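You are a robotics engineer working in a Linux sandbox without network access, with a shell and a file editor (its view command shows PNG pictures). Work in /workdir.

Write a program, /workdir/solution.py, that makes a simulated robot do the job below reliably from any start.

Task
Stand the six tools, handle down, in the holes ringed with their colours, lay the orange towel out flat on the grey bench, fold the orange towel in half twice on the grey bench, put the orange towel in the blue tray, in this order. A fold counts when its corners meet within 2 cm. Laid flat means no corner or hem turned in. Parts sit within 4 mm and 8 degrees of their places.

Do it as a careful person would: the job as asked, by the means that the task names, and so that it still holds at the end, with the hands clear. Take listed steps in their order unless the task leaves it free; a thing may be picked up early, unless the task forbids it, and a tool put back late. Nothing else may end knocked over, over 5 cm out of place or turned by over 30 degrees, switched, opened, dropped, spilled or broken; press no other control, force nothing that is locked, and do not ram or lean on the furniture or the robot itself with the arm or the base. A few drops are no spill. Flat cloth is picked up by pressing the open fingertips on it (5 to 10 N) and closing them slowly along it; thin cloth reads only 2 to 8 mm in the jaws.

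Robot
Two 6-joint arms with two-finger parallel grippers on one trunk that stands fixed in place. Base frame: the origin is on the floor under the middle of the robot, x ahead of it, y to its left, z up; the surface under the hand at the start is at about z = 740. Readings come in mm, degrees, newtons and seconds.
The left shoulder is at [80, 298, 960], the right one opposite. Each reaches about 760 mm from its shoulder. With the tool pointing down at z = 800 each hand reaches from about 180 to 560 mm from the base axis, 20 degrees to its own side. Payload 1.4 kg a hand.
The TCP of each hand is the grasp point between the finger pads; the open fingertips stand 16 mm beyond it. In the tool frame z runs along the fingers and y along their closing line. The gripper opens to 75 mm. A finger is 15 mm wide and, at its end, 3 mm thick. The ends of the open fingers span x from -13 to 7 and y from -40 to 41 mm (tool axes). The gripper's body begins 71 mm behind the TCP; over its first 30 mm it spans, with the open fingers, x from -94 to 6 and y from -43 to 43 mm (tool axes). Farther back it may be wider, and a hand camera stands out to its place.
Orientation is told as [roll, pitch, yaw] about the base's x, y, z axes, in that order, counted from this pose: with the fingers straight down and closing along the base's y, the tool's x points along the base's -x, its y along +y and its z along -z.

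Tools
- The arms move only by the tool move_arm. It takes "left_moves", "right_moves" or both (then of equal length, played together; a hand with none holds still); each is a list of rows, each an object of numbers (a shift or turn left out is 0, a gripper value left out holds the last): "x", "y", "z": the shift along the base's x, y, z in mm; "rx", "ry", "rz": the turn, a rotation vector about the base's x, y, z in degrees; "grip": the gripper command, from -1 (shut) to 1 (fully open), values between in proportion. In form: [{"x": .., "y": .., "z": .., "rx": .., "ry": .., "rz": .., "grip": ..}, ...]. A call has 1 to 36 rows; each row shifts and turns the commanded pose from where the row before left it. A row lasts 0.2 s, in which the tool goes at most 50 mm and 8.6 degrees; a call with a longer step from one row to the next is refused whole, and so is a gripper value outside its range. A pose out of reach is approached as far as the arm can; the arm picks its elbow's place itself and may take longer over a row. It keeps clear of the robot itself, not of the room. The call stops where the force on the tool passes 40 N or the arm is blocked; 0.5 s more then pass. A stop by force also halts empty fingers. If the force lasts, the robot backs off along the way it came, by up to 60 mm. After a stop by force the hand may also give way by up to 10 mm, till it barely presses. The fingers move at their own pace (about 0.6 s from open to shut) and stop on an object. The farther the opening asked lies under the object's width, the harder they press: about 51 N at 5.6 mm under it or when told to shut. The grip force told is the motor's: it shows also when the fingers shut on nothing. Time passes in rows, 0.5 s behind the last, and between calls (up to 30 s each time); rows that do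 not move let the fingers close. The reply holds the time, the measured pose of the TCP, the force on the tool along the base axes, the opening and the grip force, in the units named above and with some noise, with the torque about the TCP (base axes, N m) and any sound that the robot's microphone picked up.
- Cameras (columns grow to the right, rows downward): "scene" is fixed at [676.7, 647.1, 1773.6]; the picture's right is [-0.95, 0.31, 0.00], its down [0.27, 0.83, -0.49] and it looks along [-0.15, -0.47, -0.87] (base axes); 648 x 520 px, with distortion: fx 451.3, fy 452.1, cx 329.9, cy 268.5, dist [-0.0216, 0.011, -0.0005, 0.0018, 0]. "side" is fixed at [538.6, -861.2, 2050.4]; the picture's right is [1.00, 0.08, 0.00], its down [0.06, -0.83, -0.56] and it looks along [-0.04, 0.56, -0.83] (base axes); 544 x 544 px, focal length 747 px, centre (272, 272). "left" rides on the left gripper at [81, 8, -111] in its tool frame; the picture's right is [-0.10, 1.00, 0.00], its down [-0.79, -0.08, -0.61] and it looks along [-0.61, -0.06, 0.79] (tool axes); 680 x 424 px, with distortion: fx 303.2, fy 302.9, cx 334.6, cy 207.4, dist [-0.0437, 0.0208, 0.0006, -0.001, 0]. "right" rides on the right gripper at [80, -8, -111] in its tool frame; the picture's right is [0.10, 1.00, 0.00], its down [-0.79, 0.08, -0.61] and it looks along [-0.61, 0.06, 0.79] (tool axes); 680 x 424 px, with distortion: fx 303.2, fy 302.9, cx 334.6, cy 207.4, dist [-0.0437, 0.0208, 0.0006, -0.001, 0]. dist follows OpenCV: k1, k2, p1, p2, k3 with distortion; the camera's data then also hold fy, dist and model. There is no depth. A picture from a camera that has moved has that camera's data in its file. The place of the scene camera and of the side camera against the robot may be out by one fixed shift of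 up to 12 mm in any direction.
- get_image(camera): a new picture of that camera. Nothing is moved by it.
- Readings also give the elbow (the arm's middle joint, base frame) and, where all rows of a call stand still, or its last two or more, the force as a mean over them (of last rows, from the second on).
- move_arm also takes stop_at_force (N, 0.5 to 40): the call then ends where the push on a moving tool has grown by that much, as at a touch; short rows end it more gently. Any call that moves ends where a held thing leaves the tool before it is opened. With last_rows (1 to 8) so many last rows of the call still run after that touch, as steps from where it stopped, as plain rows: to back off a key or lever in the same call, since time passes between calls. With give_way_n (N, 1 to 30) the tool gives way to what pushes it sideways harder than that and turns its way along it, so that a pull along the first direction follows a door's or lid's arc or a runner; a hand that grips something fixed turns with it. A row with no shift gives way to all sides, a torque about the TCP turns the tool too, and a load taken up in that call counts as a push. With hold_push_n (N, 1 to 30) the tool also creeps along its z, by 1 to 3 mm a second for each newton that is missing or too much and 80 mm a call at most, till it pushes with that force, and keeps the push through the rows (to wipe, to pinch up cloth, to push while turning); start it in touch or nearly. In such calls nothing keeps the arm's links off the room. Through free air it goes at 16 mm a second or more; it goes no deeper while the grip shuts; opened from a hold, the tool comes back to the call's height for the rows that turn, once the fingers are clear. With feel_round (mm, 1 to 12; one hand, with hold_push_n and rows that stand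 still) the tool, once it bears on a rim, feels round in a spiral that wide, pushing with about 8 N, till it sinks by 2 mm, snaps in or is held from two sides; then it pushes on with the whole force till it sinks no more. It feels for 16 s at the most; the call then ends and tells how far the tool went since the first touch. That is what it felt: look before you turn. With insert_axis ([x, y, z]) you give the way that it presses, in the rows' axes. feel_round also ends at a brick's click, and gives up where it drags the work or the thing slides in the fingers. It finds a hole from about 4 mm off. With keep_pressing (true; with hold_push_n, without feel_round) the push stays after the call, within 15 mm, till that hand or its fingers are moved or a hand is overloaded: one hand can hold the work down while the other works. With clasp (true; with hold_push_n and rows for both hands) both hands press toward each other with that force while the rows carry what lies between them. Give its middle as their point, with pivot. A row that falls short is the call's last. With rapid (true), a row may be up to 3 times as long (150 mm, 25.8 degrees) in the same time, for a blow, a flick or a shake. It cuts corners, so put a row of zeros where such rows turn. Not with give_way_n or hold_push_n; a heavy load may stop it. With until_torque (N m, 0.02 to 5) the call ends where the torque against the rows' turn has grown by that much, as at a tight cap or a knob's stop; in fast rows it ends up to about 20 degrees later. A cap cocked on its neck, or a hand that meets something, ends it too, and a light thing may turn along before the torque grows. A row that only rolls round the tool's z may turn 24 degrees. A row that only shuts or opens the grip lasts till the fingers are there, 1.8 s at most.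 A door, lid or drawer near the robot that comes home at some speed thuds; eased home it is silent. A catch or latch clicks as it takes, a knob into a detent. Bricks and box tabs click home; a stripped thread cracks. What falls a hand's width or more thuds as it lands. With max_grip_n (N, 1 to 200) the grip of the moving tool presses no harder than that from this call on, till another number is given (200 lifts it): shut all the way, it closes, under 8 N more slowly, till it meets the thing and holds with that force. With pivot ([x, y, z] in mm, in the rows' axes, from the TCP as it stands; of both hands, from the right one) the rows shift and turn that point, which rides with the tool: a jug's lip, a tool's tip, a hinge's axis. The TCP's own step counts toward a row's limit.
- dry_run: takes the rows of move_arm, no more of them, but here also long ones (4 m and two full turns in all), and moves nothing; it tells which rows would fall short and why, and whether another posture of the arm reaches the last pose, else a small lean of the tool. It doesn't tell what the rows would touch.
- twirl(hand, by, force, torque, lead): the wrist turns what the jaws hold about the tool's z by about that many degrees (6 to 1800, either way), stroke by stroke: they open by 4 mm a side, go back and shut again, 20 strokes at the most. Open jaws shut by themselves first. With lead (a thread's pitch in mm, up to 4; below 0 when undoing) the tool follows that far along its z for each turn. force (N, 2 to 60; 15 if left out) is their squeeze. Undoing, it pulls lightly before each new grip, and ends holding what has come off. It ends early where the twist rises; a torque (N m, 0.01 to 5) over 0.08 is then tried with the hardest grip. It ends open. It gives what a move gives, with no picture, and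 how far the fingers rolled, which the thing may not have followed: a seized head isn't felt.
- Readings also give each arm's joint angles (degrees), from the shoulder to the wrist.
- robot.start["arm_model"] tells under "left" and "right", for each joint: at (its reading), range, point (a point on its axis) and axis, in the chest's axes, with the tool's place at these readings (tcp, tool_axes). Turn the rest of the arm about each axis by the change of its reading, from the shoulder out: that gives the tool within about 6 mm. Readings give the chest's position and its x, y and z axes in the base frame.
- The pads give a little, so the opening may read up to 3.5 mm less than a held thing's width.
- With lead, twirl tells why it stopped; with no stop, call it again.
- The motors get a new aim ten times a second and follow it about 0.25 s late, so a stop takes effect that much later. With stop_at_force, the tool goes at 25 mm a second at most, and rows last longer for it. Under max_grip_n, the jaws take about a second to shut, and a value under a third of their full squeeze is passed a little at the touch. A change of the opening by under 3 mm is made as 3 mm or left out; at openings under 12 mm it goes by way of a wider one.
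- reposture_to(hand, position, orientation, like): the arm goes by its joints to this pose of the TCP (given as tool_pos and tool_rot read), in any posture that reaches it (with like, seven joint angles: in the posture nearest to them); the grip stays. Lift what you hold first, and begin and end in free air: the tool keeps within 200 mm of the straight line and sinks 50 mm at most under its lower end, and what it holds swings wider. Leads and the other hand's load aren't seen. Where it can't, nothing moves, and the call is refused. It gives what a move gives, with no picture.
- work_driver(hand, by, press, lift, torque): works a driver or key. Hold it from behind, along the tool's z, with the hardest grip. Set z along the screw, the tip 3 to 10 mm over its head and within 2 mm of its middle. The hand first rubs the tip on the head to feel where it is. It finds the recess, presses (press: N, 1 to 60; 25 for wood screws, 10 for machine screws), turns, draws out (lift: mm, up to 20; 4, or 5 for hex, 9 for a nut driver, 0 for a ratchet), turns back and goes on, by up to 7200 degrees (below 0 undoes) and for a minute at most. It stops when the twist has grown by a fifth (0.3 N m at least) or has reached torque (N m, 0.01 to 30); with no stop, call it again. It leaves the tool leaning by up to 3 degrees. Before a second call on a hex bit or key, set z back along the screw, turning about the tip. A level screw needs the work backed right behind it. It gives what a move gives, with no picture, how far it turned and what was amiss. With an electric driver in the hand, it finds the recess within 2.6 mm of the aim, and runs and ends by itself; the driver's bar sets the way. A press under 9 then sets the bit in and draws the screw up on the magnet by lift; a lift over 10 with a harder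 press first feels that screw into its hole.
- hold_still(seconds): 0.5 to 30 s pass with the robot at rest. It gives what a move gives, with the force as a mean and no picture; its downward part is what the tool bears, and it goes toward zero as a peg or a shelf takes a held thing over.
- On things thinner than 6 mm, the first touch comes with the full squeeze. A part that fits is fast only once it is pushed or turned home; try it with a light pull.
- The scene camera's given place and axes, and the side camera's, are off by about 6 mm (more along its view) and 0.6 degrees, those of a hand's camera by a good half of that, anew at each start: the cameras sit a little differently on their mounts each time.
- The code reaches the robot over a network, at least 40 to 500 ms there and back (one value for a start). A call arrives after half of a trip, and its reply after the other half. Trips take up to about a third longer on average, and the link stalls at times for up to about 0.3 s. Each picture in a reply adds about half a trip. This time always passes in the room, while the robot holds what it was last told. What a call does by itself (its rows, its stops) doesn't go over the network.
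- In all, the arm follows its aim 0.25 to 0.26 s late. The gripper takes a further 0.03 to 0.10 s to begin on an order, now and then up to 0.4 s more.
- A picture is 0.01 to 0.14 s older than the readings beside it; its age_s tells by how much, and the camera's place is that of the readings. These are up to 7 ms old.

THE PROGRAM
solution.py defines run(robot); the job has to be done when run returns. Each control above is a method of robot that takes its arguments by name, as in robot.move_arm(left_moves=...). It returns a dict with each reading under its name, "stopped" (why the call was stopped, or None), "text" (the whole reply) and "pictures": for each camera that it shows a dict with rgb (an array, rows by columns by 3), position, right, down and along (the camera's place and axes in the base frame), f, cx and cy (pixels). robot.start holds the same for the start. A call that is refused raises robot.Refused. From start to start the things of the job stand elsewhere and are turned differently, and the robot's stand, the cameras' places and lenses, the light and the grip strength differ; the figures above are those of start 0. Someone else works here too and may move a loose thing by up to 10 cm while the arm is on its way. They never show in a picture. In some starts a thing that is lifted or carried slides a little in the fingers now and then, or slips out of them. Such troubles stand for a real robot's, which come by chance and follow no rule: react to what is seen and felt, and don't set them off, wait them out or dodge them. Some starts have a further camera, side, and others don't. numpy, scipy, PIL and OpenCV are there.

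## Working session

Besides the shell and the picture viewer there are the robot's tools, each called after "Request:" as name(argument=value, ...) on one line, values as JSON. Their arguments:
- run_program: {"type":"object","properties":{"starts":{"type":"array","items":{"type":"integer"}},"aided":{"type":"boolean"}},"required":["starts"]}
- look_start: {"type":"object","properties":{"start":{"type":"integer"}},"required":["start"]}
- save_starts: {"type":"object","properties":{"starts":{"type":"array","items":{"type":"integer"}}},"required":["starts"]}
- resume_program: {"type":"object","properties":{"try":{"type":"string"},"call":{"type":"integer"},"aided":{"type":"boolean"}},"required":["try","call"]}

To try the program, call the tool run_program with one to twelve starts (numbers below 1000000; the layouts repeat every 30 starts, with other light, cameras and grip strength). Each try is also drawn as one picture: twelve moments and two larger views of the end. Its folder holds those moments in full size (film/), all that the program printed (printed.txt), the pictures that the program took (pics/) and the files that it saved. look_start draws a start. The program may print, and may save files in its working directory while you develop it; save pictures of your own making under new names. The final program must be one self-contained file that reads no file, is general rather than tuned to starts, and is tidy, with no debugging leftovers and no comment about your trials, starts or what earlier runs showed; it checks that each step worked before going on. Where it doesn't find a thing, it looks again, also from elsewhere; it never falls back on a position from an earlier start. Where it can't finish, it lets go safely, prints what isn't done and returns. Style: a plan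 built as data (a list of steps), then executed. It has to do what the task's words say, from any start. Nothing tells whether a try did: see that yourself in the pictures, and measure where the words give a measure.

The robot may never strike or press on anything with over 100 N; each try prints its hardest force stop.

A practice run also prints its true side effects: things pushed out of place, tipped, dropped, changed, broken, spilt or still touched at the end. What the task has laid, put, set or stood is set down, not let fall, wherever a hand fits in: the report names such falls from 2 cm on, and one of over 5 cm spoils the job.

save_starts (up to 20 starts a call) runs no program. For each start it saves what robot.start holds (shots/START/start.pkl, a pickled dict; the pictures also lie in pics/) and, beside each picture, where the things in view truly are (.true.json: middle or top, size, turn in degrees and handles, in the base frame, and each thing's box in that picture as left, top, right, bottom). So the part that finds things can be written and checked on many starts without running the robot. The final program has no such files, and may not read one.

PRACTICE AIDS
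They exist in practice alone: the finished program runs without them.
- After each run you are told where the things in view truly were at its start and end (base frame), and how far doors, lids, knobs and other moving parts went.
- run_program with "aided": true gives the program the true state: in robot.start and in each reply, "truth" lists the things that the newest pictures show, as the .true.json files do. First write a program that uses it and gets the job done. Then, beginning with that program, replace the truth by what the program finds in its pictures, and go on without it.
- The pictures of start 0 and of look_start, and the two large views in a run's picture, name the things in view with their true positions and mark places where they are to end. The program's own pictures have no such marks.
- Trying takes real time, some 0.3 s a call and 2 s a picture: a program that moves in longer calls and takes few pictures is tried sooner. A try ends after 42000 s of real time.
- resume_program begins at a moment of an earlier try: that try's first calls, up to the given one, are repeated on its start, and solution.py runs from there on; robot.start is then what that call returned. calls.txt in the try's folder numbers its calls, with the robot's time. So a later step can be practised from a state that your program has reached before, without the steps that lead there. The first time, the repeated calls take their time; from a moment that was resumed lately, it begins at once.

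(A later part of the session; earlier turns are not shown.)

View /workdir/runs/094_start53/film.png

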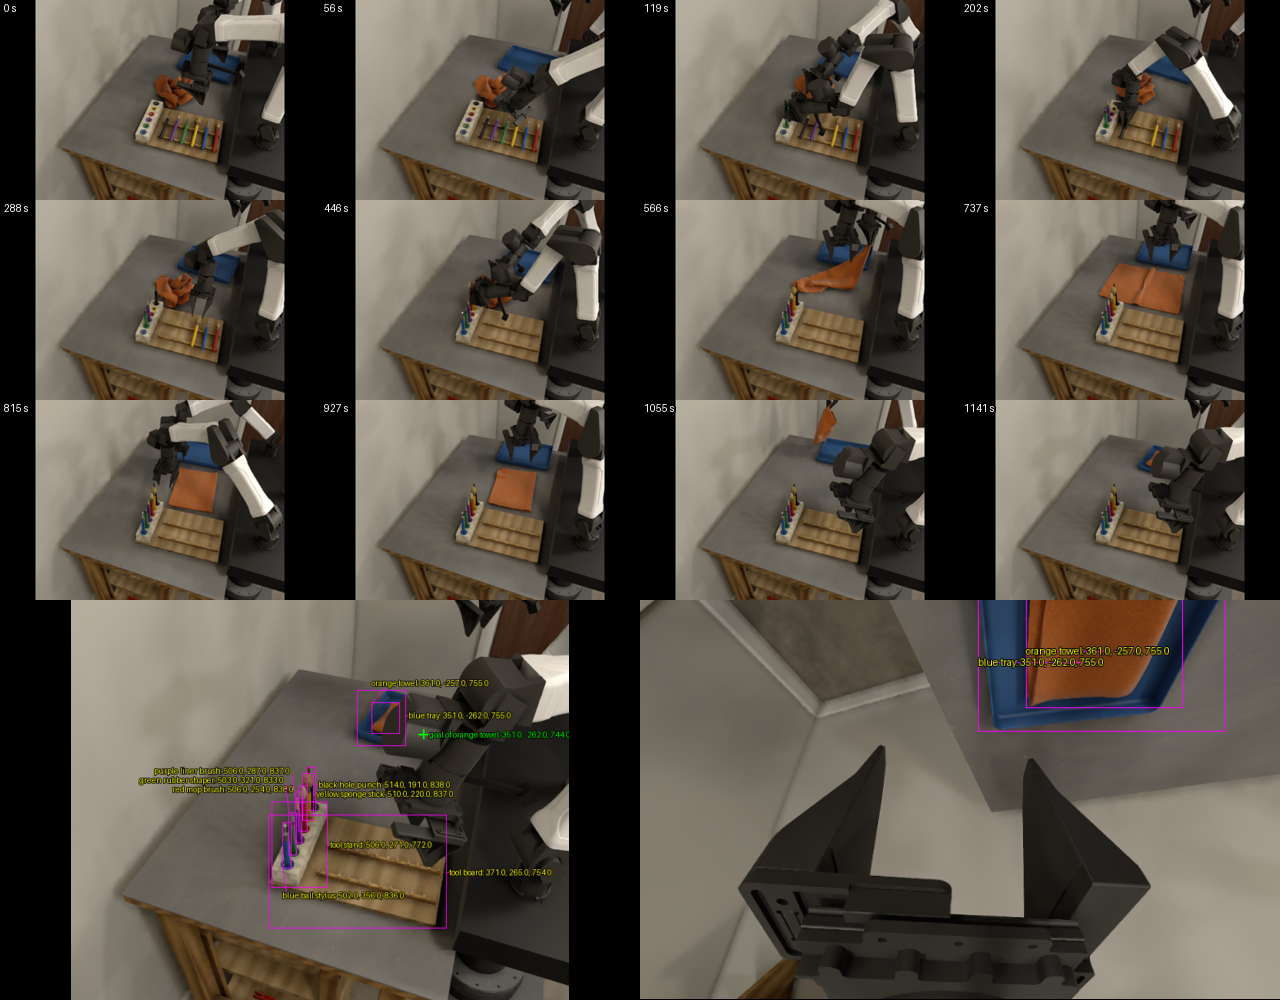

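View /workdir/runs/094_start56/film.png

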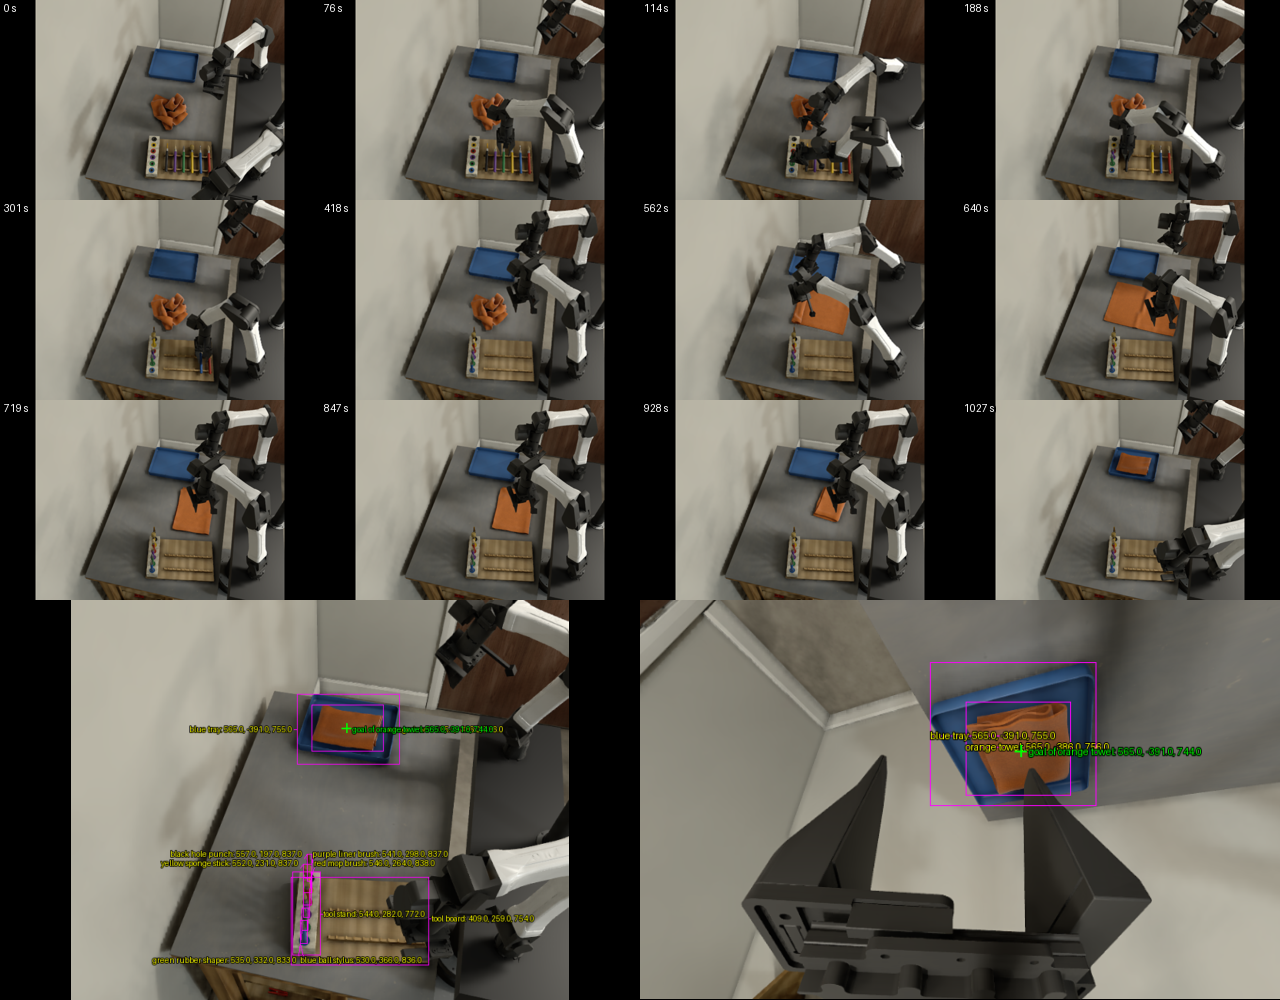

